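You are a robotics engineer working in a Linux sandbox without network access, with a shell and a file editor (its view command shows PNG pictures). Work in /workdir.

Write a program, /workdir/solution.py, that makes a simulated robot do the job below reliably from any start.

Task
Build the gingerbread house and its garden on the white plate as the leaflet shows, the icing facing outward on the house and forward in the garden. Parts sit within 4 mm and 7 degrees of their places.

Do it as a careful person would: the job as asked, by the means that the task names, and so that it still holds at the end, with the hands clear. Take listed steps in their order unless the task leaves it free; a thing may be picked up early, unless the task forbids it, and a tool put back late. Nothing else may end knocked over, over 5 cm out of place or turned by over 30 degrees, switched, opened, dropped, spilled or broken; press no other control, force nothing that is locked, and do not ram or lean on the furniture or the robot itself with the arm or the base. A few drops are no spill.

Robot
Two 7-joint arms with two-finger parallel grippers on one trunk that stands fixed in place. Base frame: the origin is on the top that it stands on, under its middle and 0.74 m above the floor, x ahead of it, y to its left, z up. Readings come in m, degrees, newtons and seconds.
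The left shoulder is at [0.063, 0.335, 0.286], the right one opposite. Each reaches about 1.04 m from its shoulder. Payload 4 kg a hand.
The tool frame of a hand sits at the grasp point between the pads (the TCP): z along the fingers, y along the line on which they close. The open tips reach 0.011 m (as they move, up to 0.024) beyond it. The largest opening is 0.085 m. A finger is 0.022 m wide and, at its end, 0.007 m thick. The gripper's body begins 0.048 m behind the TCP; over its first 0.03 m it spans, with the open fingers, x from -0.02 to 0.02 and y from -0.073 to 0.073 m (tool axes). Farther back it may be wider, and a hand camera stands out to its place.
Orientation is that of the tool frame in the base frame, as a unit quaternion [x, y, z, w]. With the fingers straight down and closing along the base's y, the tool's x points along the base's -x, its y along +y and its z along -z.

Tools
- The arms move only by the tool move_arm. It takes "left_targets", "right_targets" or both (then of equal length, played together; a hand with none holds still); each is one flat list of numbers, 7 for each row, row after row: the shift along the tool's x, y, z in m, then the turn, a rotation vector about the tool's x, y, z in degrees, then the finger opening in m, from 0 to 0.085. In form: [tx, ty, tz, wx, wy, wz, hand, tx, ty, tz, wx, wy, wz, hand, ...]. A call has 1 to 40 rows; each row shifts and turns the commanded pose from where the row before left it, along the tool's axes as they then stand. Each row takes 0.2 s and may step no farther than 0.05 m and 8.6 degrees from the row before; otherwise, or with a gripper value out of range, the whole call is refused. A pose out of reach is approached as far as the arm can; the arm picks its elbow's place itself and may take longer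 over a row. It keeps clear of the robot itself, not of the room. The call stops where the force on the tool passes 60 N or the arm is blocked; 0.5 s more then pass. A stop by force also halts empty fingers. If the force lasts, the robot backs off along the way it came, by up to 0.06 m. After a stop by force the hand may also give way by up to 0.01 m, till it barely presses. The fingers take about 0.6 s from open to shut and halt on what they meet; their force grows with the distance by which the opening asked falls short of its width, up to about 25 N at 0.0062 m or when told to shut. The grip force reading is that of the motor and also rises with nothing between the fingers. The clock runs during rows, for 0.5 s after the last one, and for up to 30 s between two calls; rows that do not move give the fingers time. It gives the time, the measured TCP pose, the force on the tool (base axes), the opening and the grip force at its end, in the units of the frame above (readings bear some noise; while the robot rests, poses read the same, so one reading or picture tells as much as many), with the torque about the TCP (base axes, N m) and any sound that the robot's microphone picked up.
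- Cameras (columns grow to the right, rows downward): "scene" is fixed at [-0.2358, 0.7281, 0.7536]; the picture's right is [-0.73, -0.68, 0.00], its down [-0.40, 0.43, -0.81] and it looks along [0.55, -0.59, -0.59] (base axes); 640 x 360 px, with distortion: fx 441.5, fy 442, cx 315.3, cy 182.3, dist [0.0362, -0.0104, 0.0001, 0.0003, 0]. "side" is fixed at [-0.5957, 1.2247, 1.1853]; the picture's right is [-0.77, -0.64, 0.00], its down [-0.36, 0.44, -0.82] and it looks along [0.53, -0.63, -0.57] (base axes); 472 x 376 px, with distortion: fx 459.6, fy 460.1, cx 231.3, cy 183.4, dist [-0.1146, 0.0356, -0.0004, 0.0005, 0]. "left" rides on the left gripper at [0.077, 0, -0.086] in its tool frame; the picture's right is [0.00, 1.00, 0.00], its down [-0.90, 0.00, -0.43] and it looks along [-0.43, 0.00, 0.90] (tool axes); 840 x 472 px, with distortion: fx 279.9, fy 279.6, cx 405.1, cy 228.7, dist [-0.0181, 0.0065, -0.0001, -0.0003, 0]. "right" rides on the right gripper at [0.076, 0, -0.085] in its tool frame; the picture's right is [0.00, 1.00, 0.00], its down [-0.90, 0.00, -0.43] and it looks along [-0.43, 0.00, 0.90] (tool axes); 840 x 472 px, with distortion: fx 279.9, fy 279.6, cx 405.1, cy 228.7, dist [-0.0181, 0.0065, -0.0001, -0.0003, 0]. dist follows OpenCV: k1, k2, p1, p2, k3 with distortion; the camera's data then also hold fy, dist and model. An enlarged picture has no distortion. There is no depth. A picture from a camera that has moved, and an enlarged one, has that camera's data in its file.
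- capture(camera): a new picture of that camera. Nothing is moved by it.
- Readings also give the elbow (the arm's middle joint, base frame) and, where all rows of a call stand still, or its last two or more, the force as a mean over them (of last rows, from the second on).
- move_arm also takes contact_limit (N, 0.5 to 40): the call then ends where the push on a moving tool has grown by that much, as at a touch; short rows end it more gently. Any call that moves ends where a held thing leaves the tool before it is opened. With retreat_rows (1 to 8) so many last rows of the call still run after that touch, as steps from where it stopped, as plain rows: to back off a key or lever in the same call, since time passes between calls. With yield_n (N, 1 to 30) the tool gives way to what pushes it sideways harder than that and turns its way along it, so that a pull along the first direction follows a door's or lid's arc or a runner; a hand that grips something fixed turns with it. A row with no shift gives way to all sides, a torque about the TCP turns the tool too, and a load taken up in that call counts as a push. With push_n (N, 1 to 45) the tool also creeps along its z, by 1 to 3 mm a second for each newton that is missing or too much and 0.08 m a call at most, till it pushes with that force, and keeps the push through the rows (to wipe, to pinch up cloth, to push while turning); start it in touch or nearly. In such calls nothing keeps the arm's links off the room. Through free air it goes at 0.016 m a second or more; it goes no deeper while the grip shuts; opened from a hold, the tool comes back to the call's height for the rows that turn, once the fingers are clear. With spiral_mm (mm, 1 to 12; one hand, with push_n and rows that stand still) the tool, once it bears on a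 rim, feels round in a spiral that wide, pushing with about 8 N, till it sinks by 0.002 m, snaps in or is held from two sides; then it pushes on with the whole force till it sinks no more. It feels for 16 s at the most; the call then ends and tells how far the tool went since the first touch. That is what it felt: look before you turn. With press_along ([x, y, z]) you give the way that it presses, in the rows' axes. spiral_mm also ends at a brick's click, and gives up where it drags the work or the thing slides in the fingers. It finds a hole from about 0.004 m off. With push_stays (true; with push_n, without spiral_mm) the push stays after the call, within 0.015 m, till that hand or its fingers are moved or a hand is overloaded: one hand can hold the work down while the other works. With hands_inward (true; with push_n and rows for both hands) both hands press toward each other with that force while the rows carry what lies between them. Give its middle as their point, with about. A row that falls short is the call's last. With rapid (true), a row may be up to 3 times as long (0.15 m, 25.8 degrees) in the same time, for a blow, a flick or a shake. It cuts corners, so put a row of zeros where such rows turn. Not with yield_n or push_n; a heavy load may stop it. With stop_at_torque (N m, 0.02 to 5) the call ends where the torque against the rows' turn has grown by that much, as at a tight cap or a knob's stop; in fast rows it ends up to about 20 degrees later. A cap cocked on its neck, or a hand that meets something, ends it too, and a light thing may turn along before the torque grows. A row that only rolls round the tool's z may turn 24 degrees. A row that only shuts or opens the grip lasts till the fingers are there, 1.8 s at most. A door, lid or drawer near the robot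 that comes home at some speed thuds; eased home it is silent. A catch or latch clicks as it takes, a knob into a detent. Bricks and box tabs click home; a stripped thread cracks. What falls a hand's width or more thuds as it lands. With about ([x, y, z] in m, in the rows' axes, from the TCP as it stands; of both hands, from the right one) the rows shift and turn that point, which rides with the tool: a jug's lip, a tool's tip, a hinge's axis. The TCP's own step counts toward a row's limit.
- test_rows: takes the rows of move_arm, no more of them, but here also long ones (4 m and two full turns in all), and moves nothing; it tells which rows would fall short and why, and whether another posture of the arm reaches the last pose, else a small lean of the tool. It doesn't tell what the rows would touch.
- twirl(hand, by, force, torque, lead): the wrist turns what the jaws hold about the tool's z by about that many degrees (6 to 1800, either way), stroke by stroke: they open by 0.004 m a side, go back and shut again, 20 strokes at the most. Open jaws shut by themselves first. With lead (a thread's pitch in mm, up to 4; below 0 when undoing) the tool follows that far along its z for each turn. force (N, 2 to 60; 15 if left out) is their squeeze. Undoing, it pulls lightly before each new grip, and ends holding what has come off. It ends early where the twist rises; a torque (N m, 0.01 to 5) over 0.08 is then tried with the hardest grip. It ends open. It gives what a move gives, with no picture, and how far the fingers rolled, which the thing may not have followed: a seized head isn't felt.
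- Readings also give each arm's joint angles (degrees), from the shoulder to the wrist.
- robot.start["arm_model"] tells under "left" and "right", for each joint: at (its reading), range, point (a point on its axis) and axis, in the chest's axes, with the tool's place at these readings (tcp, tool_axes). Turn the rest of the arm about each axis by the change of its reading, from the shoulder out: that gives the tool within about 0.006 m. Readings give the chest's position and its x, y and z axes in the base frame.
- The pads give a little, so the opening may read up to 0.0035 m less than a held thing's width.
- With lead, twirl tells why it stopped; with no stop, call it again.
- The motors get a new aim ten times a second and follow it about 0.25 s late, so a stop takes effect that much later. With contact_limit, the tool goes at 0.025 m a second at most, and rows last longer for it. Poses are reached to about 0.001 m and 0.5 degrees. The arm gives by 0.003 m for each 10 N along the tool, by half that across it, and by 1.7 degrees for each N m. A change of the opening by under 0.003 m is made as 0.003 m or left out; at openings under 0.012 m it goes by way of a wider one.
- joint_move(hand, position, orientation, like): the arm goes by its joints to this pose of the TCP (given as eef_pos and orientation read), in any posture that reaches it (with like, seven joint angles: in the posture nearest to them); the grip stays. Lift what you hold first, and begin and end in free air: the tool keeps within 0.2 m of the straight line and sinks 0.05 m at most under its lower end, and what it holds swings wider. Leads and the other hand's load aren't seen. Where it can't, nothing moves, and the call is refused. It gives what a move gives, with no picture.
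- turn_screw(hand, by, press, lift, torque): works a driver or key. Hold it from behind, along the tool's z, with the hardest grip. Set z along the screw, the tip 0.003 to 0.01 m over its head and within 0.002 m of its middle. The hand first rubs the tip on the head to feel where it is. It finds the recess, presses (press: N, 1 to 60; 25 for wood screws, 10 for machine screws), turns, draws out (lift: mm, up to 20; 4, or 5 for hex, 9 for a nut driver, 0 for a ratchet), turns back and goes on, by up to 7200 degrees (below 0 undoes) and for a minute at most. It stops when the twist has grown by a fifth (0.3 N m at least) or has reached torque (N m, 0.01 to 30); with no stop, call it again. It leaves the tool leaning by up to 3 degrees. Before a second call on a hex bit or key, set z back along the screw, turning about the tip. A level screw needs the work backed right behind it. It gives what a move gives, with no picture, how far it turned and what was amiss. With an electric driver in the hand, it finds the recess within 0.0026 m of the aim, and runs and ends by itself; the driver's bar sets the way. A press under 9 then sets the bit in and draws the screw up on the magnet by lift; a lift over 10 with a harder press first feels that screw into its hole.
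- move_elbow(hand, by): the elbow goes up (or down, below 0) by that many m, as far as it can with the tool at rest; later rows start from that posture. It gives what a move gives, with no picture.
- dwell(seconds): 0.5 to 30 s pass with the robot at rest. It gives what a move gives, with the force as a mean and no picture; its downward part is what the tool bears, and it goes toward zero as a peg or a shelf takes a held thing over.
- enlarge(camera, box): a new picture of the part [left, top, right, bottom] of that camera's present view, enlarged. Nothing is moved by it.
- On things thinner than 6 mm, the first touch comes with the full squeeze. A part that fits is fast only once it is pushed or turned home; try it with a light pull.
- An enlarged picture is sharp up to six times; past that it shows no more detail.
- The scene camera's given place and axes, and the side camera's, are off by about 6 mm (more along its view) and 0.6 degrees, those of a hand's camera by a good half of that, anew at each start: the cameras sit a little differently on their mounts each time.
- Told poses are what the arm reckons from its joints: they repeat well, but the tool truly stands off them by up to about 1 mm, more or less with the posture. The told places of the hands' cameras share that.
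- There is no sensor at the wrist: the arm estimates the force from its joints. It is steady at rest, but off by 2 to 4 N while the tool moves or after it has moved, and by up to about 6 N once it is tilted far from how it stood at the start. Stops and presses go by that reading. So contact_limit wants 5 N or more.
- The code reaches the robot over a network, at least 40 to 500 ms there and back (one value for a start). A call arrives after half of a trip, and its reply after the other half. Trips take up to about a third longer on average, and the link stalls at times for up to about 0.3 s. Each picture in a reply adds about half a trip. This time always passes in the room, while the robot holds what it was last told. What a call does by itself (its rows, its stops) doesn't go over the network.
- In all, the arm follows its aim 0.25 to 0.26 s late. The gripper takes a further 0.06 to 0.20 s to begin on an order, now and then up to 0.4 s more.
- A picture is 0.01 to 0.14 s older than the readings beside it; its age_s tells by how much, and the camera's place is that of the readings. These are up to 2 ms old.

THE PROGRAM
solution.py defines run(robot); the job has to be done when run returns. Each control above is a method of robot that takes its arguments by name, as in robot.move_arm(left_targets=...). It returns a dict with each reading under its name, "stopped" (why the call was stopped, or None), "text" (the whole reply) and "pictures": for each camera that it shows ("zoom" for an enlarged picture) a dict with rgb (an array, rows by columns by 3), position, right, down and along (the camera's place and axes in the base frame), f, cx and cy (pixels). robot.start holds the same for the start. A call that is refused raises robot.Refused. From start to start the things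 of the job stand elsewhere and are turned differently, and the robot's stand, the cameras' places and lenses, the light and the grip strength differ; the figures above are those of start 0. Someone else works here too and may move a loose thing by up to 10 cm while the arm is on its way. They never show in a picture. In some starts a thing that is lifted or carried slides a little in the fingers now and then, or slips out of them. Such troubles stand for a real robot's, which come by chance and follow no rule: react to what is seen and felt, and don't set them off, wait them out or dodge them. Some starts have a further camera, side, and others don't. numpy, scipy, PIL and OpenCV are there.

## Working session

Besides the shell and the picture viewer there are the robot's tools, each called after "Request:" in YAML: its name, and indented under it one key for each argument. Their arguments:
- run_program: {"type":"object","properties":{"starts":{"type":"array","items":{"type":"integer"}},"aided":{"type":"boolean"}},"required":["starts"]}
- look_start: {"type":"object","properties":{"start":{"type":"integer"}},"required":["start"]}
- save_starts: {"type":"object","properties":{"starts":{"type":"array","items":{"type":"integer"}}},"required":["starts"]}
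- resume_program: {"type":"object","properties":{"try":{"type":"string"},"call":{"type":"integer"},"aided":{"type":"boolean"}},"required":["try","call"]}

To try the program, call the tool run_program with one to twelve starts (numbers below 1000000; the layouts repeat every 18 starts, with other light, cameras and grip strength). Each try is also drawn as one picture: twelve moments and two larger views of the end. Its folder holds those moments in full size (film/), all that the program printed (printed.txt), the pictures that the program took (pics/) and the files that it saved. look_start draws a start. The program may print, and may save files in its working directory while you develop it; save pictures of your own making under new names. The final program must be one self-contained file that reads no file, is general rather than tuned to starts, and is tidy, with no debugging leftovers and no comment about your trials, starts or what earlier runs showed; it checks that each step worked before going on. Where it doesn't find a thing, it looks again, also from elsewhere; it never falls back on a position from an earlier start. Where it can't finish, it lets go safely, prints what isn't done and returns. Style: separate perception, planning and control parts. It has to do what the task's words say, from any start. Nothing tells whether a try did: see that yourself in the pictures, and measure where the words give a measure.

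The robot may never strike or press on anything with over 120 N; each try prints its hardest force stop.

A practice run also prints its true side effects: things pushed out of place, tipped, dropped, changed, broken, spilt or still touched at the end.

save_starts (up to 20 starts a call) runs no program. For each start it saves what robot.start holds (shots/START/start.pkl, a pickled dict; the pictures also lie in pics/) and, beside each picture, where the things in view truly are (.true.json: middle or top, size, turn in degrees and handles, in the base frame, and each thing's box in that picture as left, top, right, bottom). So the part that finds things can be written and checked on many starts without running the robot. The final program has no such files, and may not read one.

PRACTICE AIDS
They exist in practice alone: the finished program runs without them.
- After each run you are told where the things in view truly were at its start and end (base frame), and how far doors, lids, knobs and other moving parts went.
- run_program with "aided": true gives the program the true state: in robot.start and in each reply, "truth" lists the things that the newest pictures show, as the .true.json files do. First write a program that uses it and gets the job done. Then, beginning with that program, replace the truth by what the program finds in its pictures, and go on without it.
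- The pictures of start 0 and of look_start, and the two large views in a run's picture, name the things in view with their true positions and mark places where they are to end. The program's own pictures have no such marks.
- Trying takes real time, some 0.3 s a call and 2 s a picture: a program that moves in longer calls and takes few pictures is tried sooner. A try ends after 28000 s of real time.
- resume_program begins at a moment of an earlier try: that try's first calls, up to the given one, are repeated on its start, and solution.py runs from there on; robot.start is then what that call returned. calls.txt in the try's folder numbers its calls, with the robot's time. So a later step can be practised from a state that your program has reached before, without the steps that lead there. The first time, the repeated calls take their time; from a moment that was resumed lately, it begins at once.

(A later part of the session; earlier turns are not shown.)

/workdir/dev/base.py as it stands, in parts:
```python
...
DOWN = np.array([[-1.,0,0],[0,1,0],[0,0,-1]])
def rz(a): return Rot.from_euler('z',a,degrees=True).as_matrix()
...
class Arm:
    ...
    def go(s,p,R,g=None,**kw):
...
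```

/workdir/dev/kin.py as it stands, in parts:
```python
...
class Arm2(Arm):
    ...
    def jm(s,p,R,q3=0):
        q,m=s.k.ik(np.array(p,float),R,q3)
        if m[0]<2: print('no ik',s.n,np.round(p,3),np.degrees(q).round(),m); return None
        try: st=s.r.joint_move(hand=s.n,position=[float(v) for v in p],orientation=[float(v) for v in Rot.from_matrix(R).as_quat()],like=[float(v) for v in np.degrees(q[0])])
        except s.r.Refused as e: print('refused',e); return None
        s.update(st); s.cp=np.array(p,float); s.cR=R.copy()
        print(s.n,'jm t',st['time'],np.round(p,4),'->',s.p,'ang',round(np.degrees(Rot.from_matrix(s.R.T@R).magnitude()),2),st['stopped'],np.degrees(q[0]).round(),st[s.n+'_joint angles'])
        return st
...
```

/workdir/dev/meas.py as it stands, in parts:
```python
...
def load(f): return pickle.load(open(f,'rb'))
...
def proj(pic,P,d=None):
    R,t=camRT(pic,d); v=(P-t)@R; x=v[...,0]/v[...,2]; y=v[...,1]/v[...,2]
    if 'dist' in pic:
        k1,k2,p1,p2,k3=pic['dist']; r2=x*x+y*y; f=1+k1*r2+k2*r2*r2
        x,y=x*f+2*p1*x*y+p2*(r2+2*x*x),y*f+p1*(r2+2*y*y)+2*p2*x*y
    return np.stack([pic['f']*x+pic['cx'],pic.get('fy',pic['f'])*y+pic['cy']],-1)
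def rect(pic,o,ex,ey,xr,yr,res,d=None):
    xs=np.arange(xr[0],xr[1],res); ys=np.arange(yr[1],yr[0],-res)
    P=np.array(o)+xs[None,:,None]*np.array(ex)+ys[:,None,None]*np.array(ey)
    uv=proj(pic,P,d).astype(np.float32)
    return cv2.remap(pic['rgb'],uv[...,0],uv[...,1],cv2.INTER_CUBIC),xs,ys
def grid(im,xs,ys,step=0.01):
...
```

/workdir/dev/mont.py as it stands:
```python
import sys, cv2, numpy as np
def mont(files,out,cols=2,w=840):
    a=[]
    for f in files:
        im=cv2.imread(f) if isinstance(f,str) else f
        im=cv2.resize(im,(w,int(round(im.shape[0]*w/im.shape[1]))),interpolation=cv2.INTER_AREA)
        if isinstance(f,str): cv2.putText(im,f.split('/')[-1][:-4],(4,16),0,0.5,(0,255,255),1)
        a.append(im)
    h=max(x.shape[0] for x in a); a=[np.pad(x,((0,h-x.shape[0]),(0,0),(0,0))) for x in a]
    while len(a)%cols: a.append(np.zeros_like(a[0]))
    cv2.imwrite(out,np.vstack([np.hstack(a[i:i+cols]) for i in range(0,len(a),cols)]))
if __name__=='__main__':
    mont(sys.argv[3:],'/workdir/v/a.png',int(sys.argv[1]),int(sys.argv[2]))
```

Request:
run_program:
  starts: [2,9]
  aided: true

```text
start 2: the program ran to its end; ended at 113 s after 90 calls; force stops 0; side effects: gb back broken; gb wall0 broken; gb tree1 broken; gb man broken; gb fence1 broken; picture: runs/008_start2/film.png
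truly, at the start (base frame, m): building plate middle [0.262, -0.007, 0.008], turned -86.0 degrees; door gable middle [0.368, 0.384, 0.063], turned -90.0 degrees; window gable middle [0.443, 0.384, 0.063], turned -90.0 degrees; side wall biscuit middle [0.299, 0.384, 0.037], turned -90.0 degrees; side wall biscuit middle [0.234, 0.384, 0.037], turned -90.0 degrees; biscuit tree middle [0.407, -0.244, 0.043], turned -98.0 degrees; biscuit tree middle [0.395, -0.329, 0.043], turned -98.0 degrees; gingerbread man middle [0.382, -0.413, 0.04], turned -98.0 degrees; biscuit fence middle [0.23, -0.223, 0.026], turned -98.0 degrees; biscuit fence middle [0.314, -0.236, 0.026], turned -98.0 degrees; roof biscuit middle [0.411, 0.249, 0.016], turned -90.0 degrees; roof biscuit middle [0.267, 0.249, 0.016], turned -90.0 degrees; candy stick middle [0.249, -0.403, 0.021], turned -98.0 degrees; red lollipop middle [0.258, -0.36, 0.014], turned 82.0 degrees; yellow lollipop middle [0.225, -0.324, 0.042], turned -98.0 degrees; yellow t-shirt middle [0.589, 0.03, 0.04], its own corners (two of the hem, then the upper outer ends) [[0.508, 0.035, 0.007], [0.584, 0.053, 0.006], [0.605, -0.068, 0.006], [0.528, 0.103, 0.008]], the middle of its top edge [0.681, -0.023, 0.007], 17% lying open
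truly, at the end (base frame, m): building plate middle [0.262, -0.007, 0.008], turned -86.0 degrees; door gable middle [0.368, 0.385, 0.063], turned -90.0 degrees; window gable middle [9.298, -5.702, -60.682], turned -90.0 degrees; side wall biscuit middle [9.298, -6.702, -60.708], turned -90.0 degrees; side wall biscuit middle [0.234, 0.384, 0.037], turned -90.0 degrees; biscuit tree middle [0.408, -0.245, 0.043], turned -98.0 degrees; biscuit tree middle [9.297, -9.702, -60.702], turned -98.0 degrees; gingerbread man middle [0.382, -0.413, 0.04], turned -98.0 degrees; biscuit fence middle [0.23, -0.223, 0.026], turned -98.0 degrees; biscuit fence middle [0.314, -0.235, 0.026], turned -98.0 degrees; roof biscuit middle [0.411, 0.249, 0.016], turned -90.0 degrees; roof biscuit middle [0.267, 0.249, 0.016], turned -90.0 degrees; candy stick middle [0.249, -0.403, 0.021], turned -98.0 degrees; red lollipop middle [0.258, -0.346, 0.014], turned 0.0 degrees; yellow lollipop middle [0.225, -0.323, 0.042], turned -98.0 degrees; cream biscuit tray middle [0.339, 0.319, 0.013], turned -90.0 degrees
ght go [ 0.397 -0.329  0.085] -> [ 0.3967 -0.3297  0.085 ] err 0.0005 0.22 None [0.7, 25.2, 1.3, 124.7, -1.3, 30.2, 83.4] []
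right go [ 0.397 -0.329  0.19 ] -> [ 0.3963 -0.3292  0.1902] err 0.0007 0.25 None [0.5, 12.5, 0.8, 116.3, -0.4, 51.2, 82.4] []
right go [ 0.384 -0.413  0.19 ] -> [ 0.3845 -0.4128  0.19  ] err 0.0007 0.22 None [-10.8, 12.4, 4.5, 116.5, -1.4, 51.3, 97.9] []
right go [ 0.384 -0.413  0.084] -> [ 0.3841 -0.4131  0.0835] err 0.0005 0.26 None [-10.9, 25.2, 5.0, 125.1, -4.3, 30.1, 101.0] []
right go [ 0.384 -0.413  0.084] -> [ 0.3841 -0.4128  0.0845] err 0.0007 0.26 None [-10.8, 25.1, 5.0, 125.1, -4.3, 30.2, 100.9] []
right go [ 0.384 -0.413  0.084] -> [ 0.384  -0.4128  0.0844] err 0.0006 0.26 None [-10.8, 25.1, 4.9, 125.1, -4.3, 30.2, 100.9] []
right go [ 0.384 -0.413  0.091] -> [ 0.3838 -0.4125  0.091 ] err 0.0008 0.26 None [-10.7, 24.1, 5.0, 124.8, -4.1, 31.4, 100.7] []
## man 0.0045 (0.0071, 39.3) (0.0071, 38.9) [0.382, -0.413, 0.04] [([0.383, -0.413, 0.048], 0)]
right go [ 0.384 -0.413  0.084] -> [ 0.3842 -0.413   0.0845] err 0.0006 0.26 None [-10.9, 25.1, 4.8, 125.0, -4.2, 30.2, 100.8] []
right go [ 0.384 -0.413  0.084] -> [ 0.3842 -0.413   0.0844] err 0.0005 0.26 None [-10.9, 25.1, 4.8, 125.0, -4.2, 30.2, 100.8] []
right go [ 0.384 -0.413  0.19 ] -> [ 0.3842 -0.4124  0.1901] err 0.0009 0.26 None [-10.1, 12.4, 5.3, 116.6, -1.6, 51.3, 98.2] []
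right go [ 0.314 -0.236  0.19 ] -> [ 0.315  -0.2369  0.1898] err 0.001 0.26 None [12.2, 5.0, -7.9, 125.9, 0.6, 49.3, 61.3] []
right go [ 0.314 -0.236  0.054] -> [ 0.315  -0.2364  0.0541] err 0.0006 0.38 None [15.8, 26.0, -5.0, 137.5, 6.8, 16.9, 55.1] []
right go [ 0.314 -0.236  0.054] -> [ 0.3153 -0.2364  0.0542] err 0.0009 0.3 None [15.8, 26.0, -4.9, 137.5, 6.8, 16.8, 55.1] []
right go [ 0.314 -0.236  0.054] -> [ 0.3152 -0.2364  0.0541] err 0.0008 0.3 None [15.8, 26.0, -4.9, 137.5, 6.8, 16.8, 55.1] []
right go [ 0.314 -0.236  0.061] -> [ 0.3145 -0.236   0.0607] err 0.0003 0.3 None [15.6, 24.6, -5.4, 137.2, 6.5, 18.4, 55.1] []
## fence 0.0035 (0.0068, 39.6) (0.0068, 39.2) [0.314, -0.236, 0.026] [([0.314, -0.235, 0.032], 1)]
right go [ 0.314 -0.236  0.054] -> [ 0.3146 -0.2357  0.054 ] err 0.0004 0.3 None [16.0, 25.9, -5.0, 137.6, 6.9, 16.8, 54.8] []
right go [ 0.314 -0.236  0.054] -> [ 0.3143 -0.2357  0.0538] err 0.0005 0.3 None [16.0, 25.9, -4.9, 137.7, 6.9, 16.7, 54.8] []
right go [ 0.314 -0.236  0.19 ] -> [ 0.3143 -0.2359  0.1907] err 0.0007 0.2 None [13.5, 4.7, -6.8, 126.1, 0.5, 49.1, 61.3] []

start 9: the program ran to its end; ended at 154 s after 95 calls; force stops 0; side effects: gb back broken; gb wall0 broken; gb tree1 broken; picture: runs/008_start9/film.png
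truly, at the start (base frame, m): building plate middle [0.275, 0.008, 0.008], turned -82.0 degrees; door gable middle [0.368, 0.384, 0.063], turned -90.0 degrees; window gable middle [0.443, 0.384, 0.063], turned -90.0 degrees; side wall biscuit middle [0.299, 0.384, 0.037], turned -90.0 degrees; side wall biscuit middle [0.234, 0.384, 0.037], turned -90.0 degrees; biscuit tree middle [0.403, -0.212, 0.043], turned -91.0 degrees; biscuit tree middle [0.401, -0.297, 0.043], turned -91.0 degrees; gingerbread man middle [0.4, -0.382, 0.04], turned -91.0 degrees; biscuit fence middle [0.224, -0.214, 0.026], turned -91.0 degrees; biscuit fence middle [0.309, -0.215, 0.026], turned -91.0 degrees; roof biscuit middle [0.411, 0.249, 0.016], turned -90.0 degrees; roof biscuit middle [0.267, 0.249, 0.016], turned -90.0 degrees; candy stick middle [0.266, -0.39, 0.021], turned -91.0 degrees; red lollipop middle [0.369, -0.26, 0.014], turned -77.0 degrees; yellow lollipop middle [0.232, -0.314, 0.042], turned -91.0 degrees; yellow t-shirt middle [0.589, 0.03, 0.04], its own corners (two of the hem, then the upper outer ends) [[0.508, 0.035, 0.007], [0.584, 0.053, 0.006], [0.605, -0.068, 0.006], [0.528, 0.103, 0.008]], the middle of its top edge [0.681, -0.023, 0.007], 17% lying open
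truly, at the end (base frame, m): building plate middle [0.275, 0.008, 0.008], turned -82.0 degrees; door gable middle [0.368, 0.385, 0.063], turned -90.0 degrees; window gable middle [9.298, -5.702, -60.682], turned -90.0 degrees; side wall biscuit middle [9.299, -6.702, -60.708], turned -90.0 degrees; side wall biscuit middle [0.234, 0.384, 0.037], turned -90.0 degrees; biscuit tree middle [0.403, -0.212, 0.043], turned -91.0 degrees; biscuit tree middle [9.297, -9.702, -60.702], turned -91.0 degrees; gingerbread man middle [0.4, -0.382, 0.04], turned -91.0 degrees; biscuit fence middle [0.224, -0.214, 0.026], turned -91.0 degrees; biscuit fence middle [0.309, -0.215, 0.026], turned -91.0 degrees; roof biscuit middle [0.411, 0.249, 0.016], turned -90.0 degrees; roof biscuit middle [0.267, 0.249, 0.016], turned -90.0 degrees; candy stick middle [0.266, -0.39, 0.021], turned -91.0 degrees; red lollipop middle [0.367, -0.239, 0.014], turned 77.0 degrees; yellow lollipop middle [0.232, -0.314, 0.042], turned -91.0 degrees; cream biscuit tray middle [0.339, 0.319, 0.013], turned -90.0 degrees
.4] []
right go [ 0.403 -0.297  0.085] -> [ 0.4029 -0.2971  0.0853] err 0.0003 0.29 None [6.1, 25.9, 1.1, 123.2, -0.9, 31.2, 84.4] []
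right go [ 0.403 -0.297  0.19 ] -> [ 0.403  -0.2968  0.1904] err 0.0005 0.21 None [5.7, 13.5, 0.5, 114.8, -0.2, 51.7, 83.7] []
right go [ 0.402 -0.382  0.19 ] -> [ 0.4022 -0.3814  0.1901] err 0.0007 0.29 None [-5.5, 13.7, 3.8, 114.6, -1.0, 51.9, 98.7] []
right go [ 0.402 -0.382  0.084] -> [ 0.402  -0.3814  0.0842] err 0.0007 0.43 None [-5.2, 26.1, 4.6, 123.0, -3.7, 31.4, 101.3] []
right go [ 0.402 -0.382  0.084] -> [ 0.4025 -0.3814  0.0845] err 0.001 0.29 None [-5.2, 26.1, 4.6, 122.9, -3.7, 31.3, 101.3] []
right go [ 0.402 -0.382  0.084] -> [ 0.4025 -0.3814  0.0845] err 0.001 0.29 None [-5.2, 26.1, 4.6, 122.9, -3.7, 31.3, 101.3] []
right go [ 0.402 -0.382  0.091] -> [ 0.4021 -0.3813  0.0913] err 0.0008 0.29 None [-5.1, 25.1, 4.6, 122.6, -3.5, 32.6, 101.1] []
## man 0.0045 (0.0073, 7.3) (0.0073, 7.4) [0.4, -0.382, 0.04] [([0.4, -0.382, 0.047], 1)]
right go [ 0.402 -0.382  0.084] -> [ 0.402  -0.3818  0.0845] err 0.0006 0.29 None [-5.4, 26.1, 4.4, 123.0, -3.6, 31.3, 101.2] []
right go [ 0.402 -0.382  0.084] -> [ 0.4021 -0.3818  0.0844] err 0.0005 0.29 None [-5.3, 26.1, 4.5, 123.0, -3.6, 31.3, 101.2] []
right go [ 0.402 -0.382  0.19 ] -> [ 0.401  -0.3824  0.1906] err 0.0012 0.18 None [-4.9, 13.5, 4.7, 114.8, -1.3, 51.8, 99.1] []
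right go [ 0.309 -0.215  0.19 ] -> [ 0.3085 -0.2153  0.1896] err 0.0011 0.27 None [17.2, 5.4, -7.9, 125.5, 1.1, 49.4, 63.1] []
right go [ 0.309 -0.215  0.054] -> [ 0.3085 -0.2142  0.054 ] err 0.0013 0.51 None [20.7, 26.2, -5.0, 136.9, 7.0, 17.5, 56.9] []
right go [ 0.309 -0.215  0.054] -> [ 0.3091 -0.2154  0.0543] err 0.0006 0.29 None [20.5, 26.1, -5.0, 136.9, 7.0, 17.4, 57.1] []
right go [ 0.309 -0.215  0.054] -> [ 0.3091 -0.2154  0.0543] err 0.0006 0.29 None [20.5, 26.1, -4.9, 136.9, 7.1, 17.4, 57.1] []
right go [ 0.309 -0.215  0.061] -> [ 0.3094 -0.2149  0.0613] err 0.0003 0.29 None [20.2, 24.8, -5.4, 136.5, 6.8, 19.1, 57.2] []
## fence 0.0035 (0.0068, 10.9) (0.0068, 10.4) [0.309, -0.215, 0.026] [([0.309, -0.215, 0.033], 0)]
right go [ 0.309 -0.215  0.054] -> [ 0.3099 -0.2145  0.0545] err 0.0008 0.21 None [20.5, 26.2, -5.0, 136.8, 7.1, 17.5, 56.9] []
right go [ 0.309 -0.215  0.054] -> [ 0.3094 -0.2148  0.0544] err 0.0005 0.21 None [20.5, 26.1, -5.0, 136.9, 7.1, 17.4, 56.9] []
right go [ 0.309 -0.215  0.19 ] -> [ 0.3085 -0.2154  0.1901] err 0.0011 0.21 None [17.6, 5.1, -7.4, 125.8, 0.8, 49.1, 63.4] []
```

```bash
cd /workdir; grep -h "##" runs/008*/printed.txt runs/009*/printed.txt; ls runs
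```

```text
## gable_w 0.008 (0.0077, 0.0) (0.0077, 0.0) [0.443, 0.384, 0.063] [([0.443, 0.384, 0.063], 0)]
## gable_w 0.0075 (0.0077, 0.1) (0.0077, 0.0) [0.443, 0.384, 0.063] [([0.443, 0.384, 0.063], 0)]
## gable_w 0.007 (0.0071, 0.1) (0.0071, 0.1) [0.443, 0.384, 0.063] [([0.443, 0.384, 0.063], 0)]
## gable_w 0.0065 (0.0068, 3.0) (0.0068, 2.3) [0.443, 0.384, 0.063] [([0.443, 0.384, 0.07], 0)]
## gable_w 0.006 (0.0068, 4.6) (0.0068, 4.3) [0.443, 0.384, 0.063] [([0.444, 0.384, 0.07], 0)]
## gable_w 0.0055 (0.0081, 19.9) (0.0081, 19.7) [0.443, 0.384, 0.063] []
## gable_d 0.006 (0.0068, 1.8) (0.0068, 1.6) [0.368, 0.384, 0.063] [([0.368, 0.385, 0.07], 0)]
## wall 0.005 (0.0059, 0.1) (0.0059, 0.1) [0.299, 0.384, 0.037] []
## tree0 0.0065 (0.0068, 1.1) (0.0068, 0.4) [0.407, -0.244, 0.043] [([0.407, -0.245, 0.05], 0)]
## tree1 0.0055 (0.0093, 22.1) (0.0093, 21.6) [0.395, -0.329, 0.043] []
## man 0.0045 (0.0071, 39.3) (0.0071, 38.9) [0.382, -0.413, 0.04] [([0.383, -0.413, 0.048], 0)]
## fence 0.0035 (0.0068, 39.6) (0.0068, 39.2) [0.314, -0.236, 0.026] [([0.314, -0.235, 0.032], 1)]
## gable_w 0.008 (0.0084, 0.0) (0.0084, 0.0) [0.443, 0.384, 0.063] [([0.443, 0.384, 0.063], 0)]
## gable_w 0.0075 (0.0073, 0.1) (0.0068, 0.5) [0.443, 0.384, 0.063] [([0.444, 0.384, 0.063], 1)]
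## gable_w 0.007 (0.0073, 2.2) (0.0073, 2.6) [0.443, 0.384, 0.063] [([0.444, 0.384, 0.07], 1)]
## gable_w 0.0065 (0.0068, 3.0) (0.0068, 3.1) [0.443, 0.384, 0.063] [([0.444, 0.384, 0.07], 1)]
## gable_w 0.006 (0.0068, 3.6) (0.0073, 3.5) [0.443, 0.384, 0.063] [([0.444, 0.384, 0.07], 1)]
## gable_w 0.0055 (0.0068, 3.1) (0.0073, 3.1) [0.443, 0.384, 0.063] [([0.444, 0.384, 0.07], 1)]
## gable_w 0.005 (0.0073, 26.7) (0.0073, 26.8) [0.443, 0.384, 0.063] []
## gable_d 0.006 (0.0068, 1.4) (0.0068, 0.9) [0.368, 0.384, 0.063] [([0.369, 0.385, 0.07], 1)]
## wall 0.005 (0.0059, 0.0) (0.0059, 0.0) [0.299, 0.384, 0.037] []
## tree0 0.0065 (0.0073, 0.0) (0.0073, 0.1) [0.403, -0.212, 0.043] [([0.403, -0.212, 0.043], 1)]
## tree1 0.0055 (0.0121, 19.4) (0.0121, 19.4) [0.401, -0.297, 0.043] []
## man 0.0045 (0.0073, 7.3) (0.0073, 7.4) [0.4, -0.382, 0.04] [([0.4, -0.382, 0.047], 1)]
## fence 0.0035 (0.0068, 10.9) (0.0068, 10.4) [0.309, -0.215, 0.026] [([0.309, -0.215, 0.033], 0)]
002_start11
003_start2
004_start2
005_start2
006_start2
007_start2
008_start2
008_start9grep: runs/009*/printed.txt: No such file or directory
```

```bash
cd /workdir
cat > dev/e7.py <<'EOF'
def T(st,name): return sorted([t for t in st['truth'] if t['name']==name],key=lambda t:-t['centre'][0])
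def run(robot):
    import builtins
    f=open('log.txt','w')
    global print
    print=lambda *a: builtins.print(*a,file=f,flush=True)
    L=Arm2(robot,'left',robot.start); R=Arm2(robot,'right',robot.start)
    def pose(t,depth):
        c=np.array(t['centre']); Rp=rz(t['yaw']); c=c+Rp[:,1]*(t['size'][1]-0.006)/2*(t['size'][1]<0.02)
        return np.r_[c[:2],t['foot_top_z'][1]-depth+0.024],rz(t['yaw'])@DOWN
    st=robot.start
    pl,Rl=pose(T(st,'window gable')[0],0.022); pr,Rr=pose(T(st,'biscuit tree')[0],0.02)
    L.jm(pl+[0,0,0.08],Rl); R.jm(pr+[0,0,0.08],Rr)
    def grip(gs,tag=None):
        rows=[]
        for g in gs: rows+=[0,0,0,0,0,0,g]
        s=robot.move_arm(left_targets=rows,right_targets=rows)
        if tag: print('##',tag,round(gs[-1]*1000,2),'L',round(s['left_finger_gap']*1000,1),s['left_gripper_force'],'R',round(s['right_finger_gap']*1000,1),s['right_gripper_force'],s['time'])
        return s
    for g in (8,7.5,7,7,6.5,6.5,6,6,5.5): grip([0.012,g/1000],'empty')
    L.go(pl,Rl,0.016); R.go(pr,Rr,0.016)
    for g in (7.5,7.25,7,7,6.75,6.75,6.5,6.5,6.25,6.25,6,6,5.75,5.75,5.5,5.5,5.25,5,4.5):
        grip([0.012,g/1000],'held')
    grip([0.03])
EOF
cat dev/base.py dev/kin.py dev/e7.py > solution.py
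```

```text
(no output)
```

Request:
run_program:
  starts: [2,9,4,21]
  aided: true

```text
start 2: the program ran to its end; ended at 71 s after 33 calls; force stops 0; side effects: gb back broken; gb tree0 broken; picture: runs/009_start2/film.png
truly, at the start (base frame, m): building plate middle [0.262, -0.007, 0.008], turned -86.0 degrees; door gable middle [0.368, 0.384, 0.063], turned -90.0 degrees; window gable middle [0.443, 0.384, 0.063], turned -90.0 degrees; side wall biscuit middle [0.299, 0.384, 0.037], turned -90.0 degrees; side wall biscuit middle [0.234, 0.384, 0.037], turned -90.0 degrees; biscuit tree middle [0.407, -0.244, 0.043], turned -98.0 degrees; biscuit tree middle [0.395, -0.329, 0.043], turned -98.0 degrees; gingerbread man middle [0.382, -0.413, 0.04], turned -98.0 degrees; biscuit fence middle [0.23, -0.223, 0.026], turned -98.0 degrees; biscuit fence middle [0.314, -0.236, 0.026], turned -98.0 degrees; roof biscuit middle [0.411, 0.249, 0.016], turned -90.0 degrees; roof biscuit middle [0.267, 0.249, 0.016], turned -90.0 degrees; candy stick middle [0.249, -0.403, 0.021], turned -98.0 degrees; red lollipop middle [0.258, -0.36, 0.014], turned 82.0 degrees; yellow lollipop middle [0.225, -0.324, 0.042], turned -98.0 degrees; yellow t-shirt middle [0.589, 0.03, 0.04], its own corners (two of the hem, then the upper outer ends) [[0.508, 0.035, 0.007], [0.584, 0.053, 0.006], [0.605, -0.068, 0.006], [0.528, 0.103, 0.008]], the middle of its top edge [0.681, -0.023, 0.007], 17% lying open
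truly, at the end (base frame, m): building plate middle [0.262, -0.007, 0.008], turned -86.0 degrees; door gable middle [0.368, 0.384, 0.063], turned -90.0 degrees; window gable middle [9.297, -5.702, -60.682], turned -90.0 degrees; side wall biscuit middle [0.299, 0.384, 0.037], turned -90.0 degrees; side wall biscuit middle [0.234, 0.384, 0.037], turned -90.0 degrees; biscuit tree middle [9.297, -8.702, -60.702], turned -98.0 degrees; biscuit tree middle [0.395, -0.329, 0.043], turned -98.0 degrees; gingerbread man middle [0.382, -0.413, 0.04], turned -98.0 degrees; biscuit fence middle [0.23, -0.223, 0.026], turned -98.0 degrees; biscuit fence middle [0.314, -0.236, 0.026], turned -98.0 degrees; roof biscuit middle [0.411, 0.249, 0.016], turned -90.0 degrees; roof biscuit middle [0.267, 0.249, 0.016], turned -90.0 degrees; candy stick middle [0.249, -0.403, 0.021], turned -98.0 degrees; red lollipop middle [0.258, -0.346, 0.014], turned 0.0 degrees; yellow lollipop middle [0.225, -0.324, 0.042], turned -98.0 degrees; leaflet middle [0.594, 0.413, 0.133], turned -91.0 degrees

start 9: the program ran to its end; ended at 83 s after 33 calls; force stops 0; side effects: gb back broken; gb tree0 broken; picture: runs/009_start9/film.png
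truly, at the start (base frame, m): building plate middle [0.275, 0.008, 0.008], turned -82.0 degrees; door gable middle [0.368, 0.384, 0.063], turned -90.0 degrees; window gable middle [0.443, 0.384, 0.063], turned -90.0 degrees; side wall biscuit middle [0.299, 0.384, 0.037], turned -90.0 degrees; side wall biscuit middle [0.234, 0.384, 0.037], turned -90.0 degrees; biscuit tree middle [0.403, -0.212, 0.043], turned -91.0 degrees; biscuit tree middle [0.401, -0.297, 0.043], turned -91.0 degrees; gingerbread man middle [0.4, -0.382, 0.04], turned -91.0 degrees; biscuit fence middle [0.224, -0.214, 0.026], turned -91.0 degrees; biscuit fence middle [0.309, -0.215, 0.026], turned -91.0 degrees; roof biscuit middle [0.411, 0.249, 0.016], turned -90.0 degrees; roof biscuit middle [0.267, 0.249, 0.016], turned -90.0 degrees; candy stick middle [0.266, -0.39, 0.021], turned -91.0 degrees; red lollipop middle [0.369, -0.26, 0.014], turned -77.0 degrees; yellow lollipop middle [0.232, -0.314, 0.042], turned -91.0 degrees; yellow t-shirt middle [0.589, 0.03, 0.04], its own corners (two of the hem, then the upper outer ends) [[0.508, 0.035, 0.007], [0.584, 0.053, 0.006], [0.605, -0.068, 0.006], [0.528, 0.103, 0.008]], the middle of its top edge [0.681, -0.023, 0.007], 17% lying open
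truly, at the end (base frame, m): building plate middle [0.275, 0.008, 0.008], turned -82.0 degrees; door gable middle [0.368, 0.384, 0.063], turned -90.0 degrees; window gable middle [9.298, -5.702, -60.682], turned -90.0 degrees; side wall biscuit middle [0.299, 0.384, 0.037], turned -90.0 degrees; side wall biscuit middle [0.234, 0.384, 0.037], turned -90.0 degrees; biscuit tree middle [9.297, -8.702, -60.702], turned -91.0 degrees; biscuit tree middle [0.401, -0.297, 0.043], turned -91.0 degrees; gingerbread man middle [0.4, -0.382, 0.04], turned -91.0 degrees; biscuit fence middle [0.224, -0.214, 0.026], turned -91.0 degrees; biscuit fence middle [0.309, -0.215, 0.026], turned -91.0 degrees; roof biscuit middle [0.411, 0.249, 0.016], turned -90.0 degrees; roof biscuit middle [0.267, 0.249, 0.016], turned -90.0 degrees; candy stick middle [0.266, -0.39, 0.021], turned -91.0 degrees; red lollipop middle [0.367, -0.249, 0.014], turned -38.0 degrees; yellow lollipop middle [0.232, -0.314, 0.042], turned -91.0 degrees; leaflet middle [0.59, 0.41, 0.133], turned -90.0 degrees

start 4: the program ran to its end; ended at 68 s after 33 calls; force stops 0; side effects: gb back broken; gb tree0 broken; picture: runs/009_start4/film.png
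truly, at the start (base frame, m): building plate middle [0.309, -0.017, 0.008], turned -87.0 degrees; door gable middle [0.368, 0.384, 0.063], turned -90.0 degrees; window gable middle [0.443, 0.384, 0.063], turned -90.0 degrees; side wall biscuit middle [0.299, 0.384, 0.037], turned -90.0 degrees; side wall biscuit middle [0.234, 0.384, 0.037], turned -90.0 degrees; biscuit tree middle [0.394, -0.231, 0.043], turned -91.0 degrees; biscuit tree middle [0.393, -0.316, 0.043], turned -91.0 degrees; gingerbread man middle [0.393, -0.401, 0.04], turned -91.0 degrees; biscuit fence middle [0.215, -0.234, 0.026], turned -91.0 degrees; biscuit fence middle [0.3, -0.235, 0.026], turned -91.0 degrees; roof biscuit middle [0.411, 0.249, 0.016], turned -90.0 degrees; roof biscuit middle [0.267, 0.249, 0.016], turned -90.0 degrees; candy stick middle [0.259, -0.409, 0.021], turned -91.0 degrees; red lollipop middle [0.331, -0.34, 0.014], turned -19.0 degrees; yellow lollipop middle [0.224, -0.334, 0.042], turned -91.0 degrees; yellow t-shirt middle [0.589, 0.03, 0.04], its own corners (two of the hem, then the upper outer ends) [[0.508, 0.035, 0.007], [0.584, 0.053, 0.006], [0.605, -0.068, 0.006], [0.528, 0.103, 0.008]], the middle of its top edge [0.681, -0.023, 0.007], 17% lying open
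truly, at the end (base frame, m): building plate middle [0.309, -0.017, 0.008], turned -87.0 degrees; door gable middle [0.368, 0.384, 0.063], turned -90.0 degrees; window gable middle [9.298, -5.702, -60.682], turned -90.0 degrees; side wall biscuit middle [0.299, 0.384, 0.037], turned -90.0 degrees; side wall biscuit middle [0.234, 0.384, 0.037], turned -90.0 degrees; biscuit tree middle [9.297, -8.702, -60.702], turned -91.0 degrees; biscuit tree middle [0.356, -0.302, 0.013], turned -118.0 degrees; gingerbread man middle [0.391, -0.407, 0.04], turned -92.0 degrees; biscuit fence middle [0.218, -0.237, 0.026], turned -92.0 degrees; biscuit fence middle [0.302, -0.239, 0.026], turned -92.0 degrees; roof biscuit middle [0.411, 0.249, 0.016], turned -90.0 degrees; roof biscuit middle [0.267, 0.249, 0.016], turned -90.0 degrees; candy stick middle [0.257, -0.414, 0.021], turned -92.0 degrees; red lollipop middle [0.341, -0.349, 0.013], turned -45.0 degrees; yellow lollipop middle [0.223, -0.335, 0.042], turned -92.0 degrees; leaflet middle [0.59, 0.41, 0.133], turned -90.0 degrees

start 21: the program ran to its end; ended at 65 s after 33 calls; force stops 0; side effects: gb back broken; gb tree0 broken; picture: runs/009_start21/film.png
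truly, at the start (base frame, m): building plate middle [0.268, 0.02, 0.008], turned 7.0 degrees; door gable middle [0.368, 0.384, 0.063], turned -90.0 degrees; window gable middle [0.443, 0.384, 0.063], turned -90.0 degrees; side wall biscuit middle [0.299, 0.384, 0.037], turned -90.0 degrees; side wall biscuit middle [0.234, 0.384, 0.037], turned -90.0 degrees; biscuit tree middle [0.405, -0.252, 0.043], turned -98.0 degrees; biscuit tree middle [0.393, -0.336, 0.043], turned -98.0 degrees; gingerbread man middle [0.382, -0.421, 0.04], turned -98.0 degrees; biscuit fence middle [0.227, -0.233, 0.026], turned -98.0 degrees; biscuit fence middle [0.312, -0.244, 0.026], turned -98.0 degrees; roof biscuit middle [0.411, 0.249, 0.016], turned -90.0 degrees; roof biscuit middle [0.267, 0.249, 0.016], turned -90.0 degrees; candy stick middle [0.248, -0.412, 0.021], turned -98.0 degrees; red lollipop middle [0.276, -0.369, 0.014], turned -17.0 degrees; yellow lollipop middle [0.224, -0.333, 0.042], turned -98.0 degrees; yellow t-shirt middle [0.589, 0.03, 0.04], its own corners (two of the hem, then the upper outer ends) [[0.508, 0.035, 0.007], [0.584, 0.053, 0.006], [0.605, -0.068, 0.006], [0.528, 0.103, 0.008]], the middle of its top edge [0.681, -0.023, 0.007], 17% lying open
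truly, at the end (base frame, m): building plate middle [0.268, 0.02, 0.008], turned 7.0 degrees; door gable middle [0.368, 0.384, 0.063], turned -90.0 degrees; window gable middle [9.298, -5.702, -60.682], turned -90.0 degrees; side wall biscuit middle [0.299, 0.384, 0.037], turned -90.0 degrees; side wall biscuit middle [0.234, 0.384, 0.037], turned -90.0 degrees; biscuit tree middle [9.297, -8.702, -60.702], turned -98.0 degrees; biscuit tree middle [0.393, -0.336, 0.043], turned -98.0 degrees; gingerbread man middle [0.382, -0.421, 0.04], turned -98.0 degrees; biscuit fence middle [0.227, -0.233, 0.026], turned -98.0 degrees; biscuit fence middle [0.312, -0.244, 0.026], turned -98.0 degrees; roof biscuit middle [0.411, 0.249, 0.016], turned -90.0 degrees; roof biscuit middle [0.267, 0.249, 0.016], turned -90.0 degrees; candy stick middle [0.248, -0.412, 0.021], turned -98.0 degrees; red lollipop middle [0.27, -0.366, 0.014], turned -15.0 degrees; yellow lollipop middle [0.224, -0.333, 0.042], turned -98.0 degrees; blue biscuit tray middle [0.301, -0.324, 0.01], turned -98.0 degrees
```

```bash
cd /workdir; ls -ld --time-style=full-iso runs/009*/log.txt; paste <(grep "##" runs/009_start2/log.txt | cut -d' ' -f2-10) <(grep "##" runs/009_start9/log.txt| cut -d' ' -f4-9) <(grep "##" runs/009_start4/log.txt| cut -d' ' -f4-9) <(grep "##" runs/009_start21/log.txt| cut -d' ' -f4-9) | column -t
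```

```text
-rw-r--r-- 1 agent agent 1626 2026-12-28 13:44:18.950771423 +0000 runs/009_start2/log.txt
-rw-r--r-- 1 agent agent 1625 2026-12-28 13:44:14.037254598 +0000 runs/009_start21/log.txt
-rw-r--r-- 1 agent agent 1625 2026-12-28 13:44:22.495594928 +0000 runs/009_start4/log.txt
-rw-r--r-- 1 agent agent 1624 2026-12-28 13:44:52.358126518 +0000 runs/009_start9/log.txtbash: column: command not found
```

```bash
cd /workdir; paste <(grep "##" runs/009_start2/log.txt | cut -d' ' -f2-10) <(grep "##" runs/009_start9/log.txt| cut -d' ' -f4-9) <(grep "##" runs/009_start4/log.txt| cut -d' ' -f4-9) <(grep "##" runs/009_start21/log.txt| cut -d' ' -f4-9)
```

```text
empty 8.0 L 7.7 0.0 R 7.7 0.1 24.4	L 8.4 0.1 R 8.4 0.1	L 7.7 0.1 R 7.7 0.0	L 8.3 0.1 R 7.7 0.0
empty 7.5 L 7.1 0.1 R 7.7 0.0 25.8	L 7.3 0.1 R 6.8 0.1	L 7.2 0.1 R 7.2 0.0	L 6.8 0.1 R 7.1 0.0
empty 7.0 L 6.8 0.1 R 7.7 0.0 27.2	L 6.8 0.1 R 7.7 0.0	L 6.5 0.1 R 6.0 0.1	L 7.7 0.1 R 6.5 0.1
empty 7.0 L 7.7 0.0 R 6.8 0.1 28.9	L 7.7 0.1 R 7.3 0.0	L 6.7 0.0 R 6.0 0.1	L 7.7 0.1 R 7.1 0.1
empty 6.5 L 7.1 0.0 R 5.6 0.1 30.4	L 5.5 0.0 R 7.3 0.1	L 7.2 0.1 R 6.5 0.1	L 7.1 0.1 R 6.8 0.1
empty 6.5 L 6.5 0.2 R 5.6 0.0 31.8	L 7.7 0.1 R 5.9 0.1	L 6.7 0.2 R 7.2 0.0	L 6.5 0.1 R 6.0 0.1
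empty 6.0 L 6.8 0.1 R 5.3 0.2 33.3	L 6.8 0.1 R 6.4 0.0	L 6.0 0.1 R 6.0 0.1	L 6.8 0.2 R 6.0 0.0
empty 6.0 L 5.9 0.0 R 6.8 0.1 34.8	L 5.9 0.0 R 5.3 0.1	L 5.5 0.1 R 6.5 0.0	L 5.6 0.1 R 6.0 0.1
empty 5.5 L 6.5 0.0 R 5.9 0.1 36.6	L 5.9 0.0 R 6.4 0.0	L 5.5 0.1 R 4.3 0.0	L 4.8 0.2 R 6.0 0.1
held 7.5 L 6.8 0.1 R 8.1 0.0 40.1	L 7.7 0.0 R 6.8 0.1	L 7.2 0.0 R 6.7 1.4	L 8.0 0.1 R 8.0 0.1
held 7.25 L 8.1 0.0 R 8.1 0.1 41.8	L 7.3 0.0 R 7.9 0.1	L 6.7 1.9 R 7.9 0.0	L 8.0 0.0 R 6.8 0.6
held 7.0 L 6.8 3.7 R 8.1 0.0 43.3	L 7.3 1.1 R 6.8 1.5	L 7.7 0.0 R 7.9 0.1	L 7.1 2.2 R 6.8 2.3
held 7.0 L 7.7 0.2 R 7.7 0.1 45.1	L 7.3 3.0 R 7.9 0.1	L 7.7 0.1 R 7.9 0.0	L 7.7 0.0 R 7.7 0.0
held 6.75 L 7.1 0.0 R 7.7 0.0 47.0	L 6.8 3.1 R 6.8 3.1	L 7.7 0.1 R 6.7 4.2	L 7.7 0.0 R 7.7 0.0
held 6.75 L 6.8 1.7 R 7.1 0.0 48.5	L 7.7 0.0 R 6.8 3.1	L 7.2 0.2 R 7.7 0.0	L 7.1 0.3 R 7.1 0.1
held 6.5 L 6.8 4.6 R 6.8 0.1 49.9	L 7.3 0.0 R 6.8 3.3	L 6.7 3.0 R 6.7 0.1	L 7.1 2.0 R 6.8 2.0
held 6.5 L 6.8 5.7 R 6.8 3.5 51.8	L 7.3 0.7 R 6.8 3.1	L 6.7 4.7 R 6.7 4.2	L 7.1 3.2 R 6.8 3.8
held 6.25 L 7.1 0.0 R 6.8 4.3 53.3	L 6.8 1.9 R 6.8 3.1	L 6.7 6.0 R 6.7 5.5	L 7.1 3.3 R 6.8 4.1
held 6.25 L 6.8 1.6 R 6.8 5.7 54.9	L 6.8 2.9 R 6.8 3.6	L 6.7 5.0 R 6.7 4.9	L 6.8 3.8 R 6.8 3.9
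held 6.0 L 6.8 4.2 R 6.8 6.2 56.4	L 7.3 3.0 R 6.8 3.3	L 6.7 5.3 R 6.7 5.5	L 6.8 4.4 R 6.8 4.4
held 6.0 L 6.8 5.1 R 7.1 5.7 58.0	L 7.3 3.7 R 6.8 3.8	L 6.7 5.9 R 6.7 4.9	L 6.8 3.2 R 6.8 4.3
held 5.75 L 6.8 5.9 R 7.1 5.4 59.5	L 7.3 4.0 R 6.8 3.9	L 6.7 5.5 R 6.7 5.8	L 6.8 4.4 R 6.8 4.2
held 5.75 L 6.8 5.9 R 7.1 5.1 61.0	L 7.3 3.7 R 6.8 3.6	L 6.7 5.0 R 6.7 5.6	L 6.8 3.7 R 6.8 4.4
held 5.5 L 6.8 5.1 R 13.3 37.4 63.3	L 7.3 3.1 R 6.8 3.3	L 6.7 4.6 R 6.7 6.2	L 7.1 4.4 R 6.8 4.1
held 5.5 L 6.8 6.2 R 4.7 0.0 65.2	L 7.3 3.9 R 6.8 2.9	L 6.7 5.7 R 6.7 6.0	L 7.1 4.4 R 6.8 4.1
held 5.25 L 7.7 41.9 R 5.9 0.0 66.8	L 7.9 28.4 R 6.8 3.2	L 6.7 5.3 R 6.7 6.1	L 7.1 4.5 R 6.8 4.2
held 5.0 L 5.3 0.0 R 5.6 0.1 68.2	L 4.4 0.0 R 12.1 20.0	L 6.7 5.9 R 7.2 5.7	L 6.8 4.1 R 9.2 22.9
held 4.5 L 4.3 0.0 R 5.3 0.0 69.9	L 4.8 0.1 R 4.0 0.0	L 10.3 23.8 R 10.3 23.0	L 8.8 34.3 R 4.1 0.1
```

```bash
cd /workdir
cd dev; python3 -c "
from meas import *
D=load('D2.pkl')
s=load('../runs/006_start2/roof_top.pkl')
im,xs,ys=rect(s['pic'],[0.4113,0.2487,0.0115],[1,0,0],[0,1,0],(-.07,.07),(-.045,.045),0.00013,D['left'])
a=grid(im,xs,ys,0.005)
s=load('../runs/006_start2/gard_top.pkl')
Rm=rz(-8)
im,xs,ys=rect(s['pic'],[0.258,-0.38,0.0165],Rm[:,0],Rm[:,1],(-.07,.06),(-.045,.045),0.00013,D['right'])
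b=grid(im,xs,ys,0.005)
cv2.imwrite('../v/a.png',np.hstack([a,b]))
# thickness: door gable seen edge on
s=load('../runs/006_start2/gable_e.pkl')
for z in (0.03,0.05,0.065):
    P=np.stack([np.arange(0.360,0.380,0.00005),np.full(400,0.334),np.full(400,z)],1)
    uv=proj(s['pic'],P,D['left']).astype(np.float32)
    pr=cv2.remap(s['pic']['rgb'].astype(np.float32),uv[None,:,0],uv[None,:,1],cv2.INTER_LINEAR)[0]
    m=pr[:,0]-pr[:,2]; k=np.nonzero(m>m.max()/2)[0]; print(z,P[k[0],0],P[k[-1],0],(k[-1]-k[0]+1)*.05)
"; python3 mont.py 2 700 ../runs/007_start2/tree_own.png ../runs/007_start2/fence_own.png >/dev/null; cp ../v/a.png ../v/c.png; python3 -c "
from meas import *
D=load('D2.pkl')
s=load('../runs/006_start2/roof_top.pkl')
im,xs,ys=rect(s['pic'],[0.4113,0.2487,0.0115],[1,0,0],[0,1,0],(-.07,.07),(-.045,.045),0.00014,D['left'])
a=grid(im,xs,ys,0.005)
s=load('../runs/006_start2/gard_top.pkl')
Rm=rz(-8)
im,xs,ys=rect(s['pic'],[0.258,-0.38,0.0165],Rm[:,0],Rm[:,1],(-.07,.06),(-.045,.045),0.00014,D['right'])
b=grid(im,xs,ys,0.005)
cv2.imwrite('../v/a.png',np.hstack([a,b]))"
```

```text
Traceback (most recent call last):
  File "<string>", line 15, in <module>
    P=np.stack([np.arange(0.360,0.380,0.00005),np.full(400,0.334),np.full(400,z)],1)
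ValueError: all input arrays must have the same shape
```

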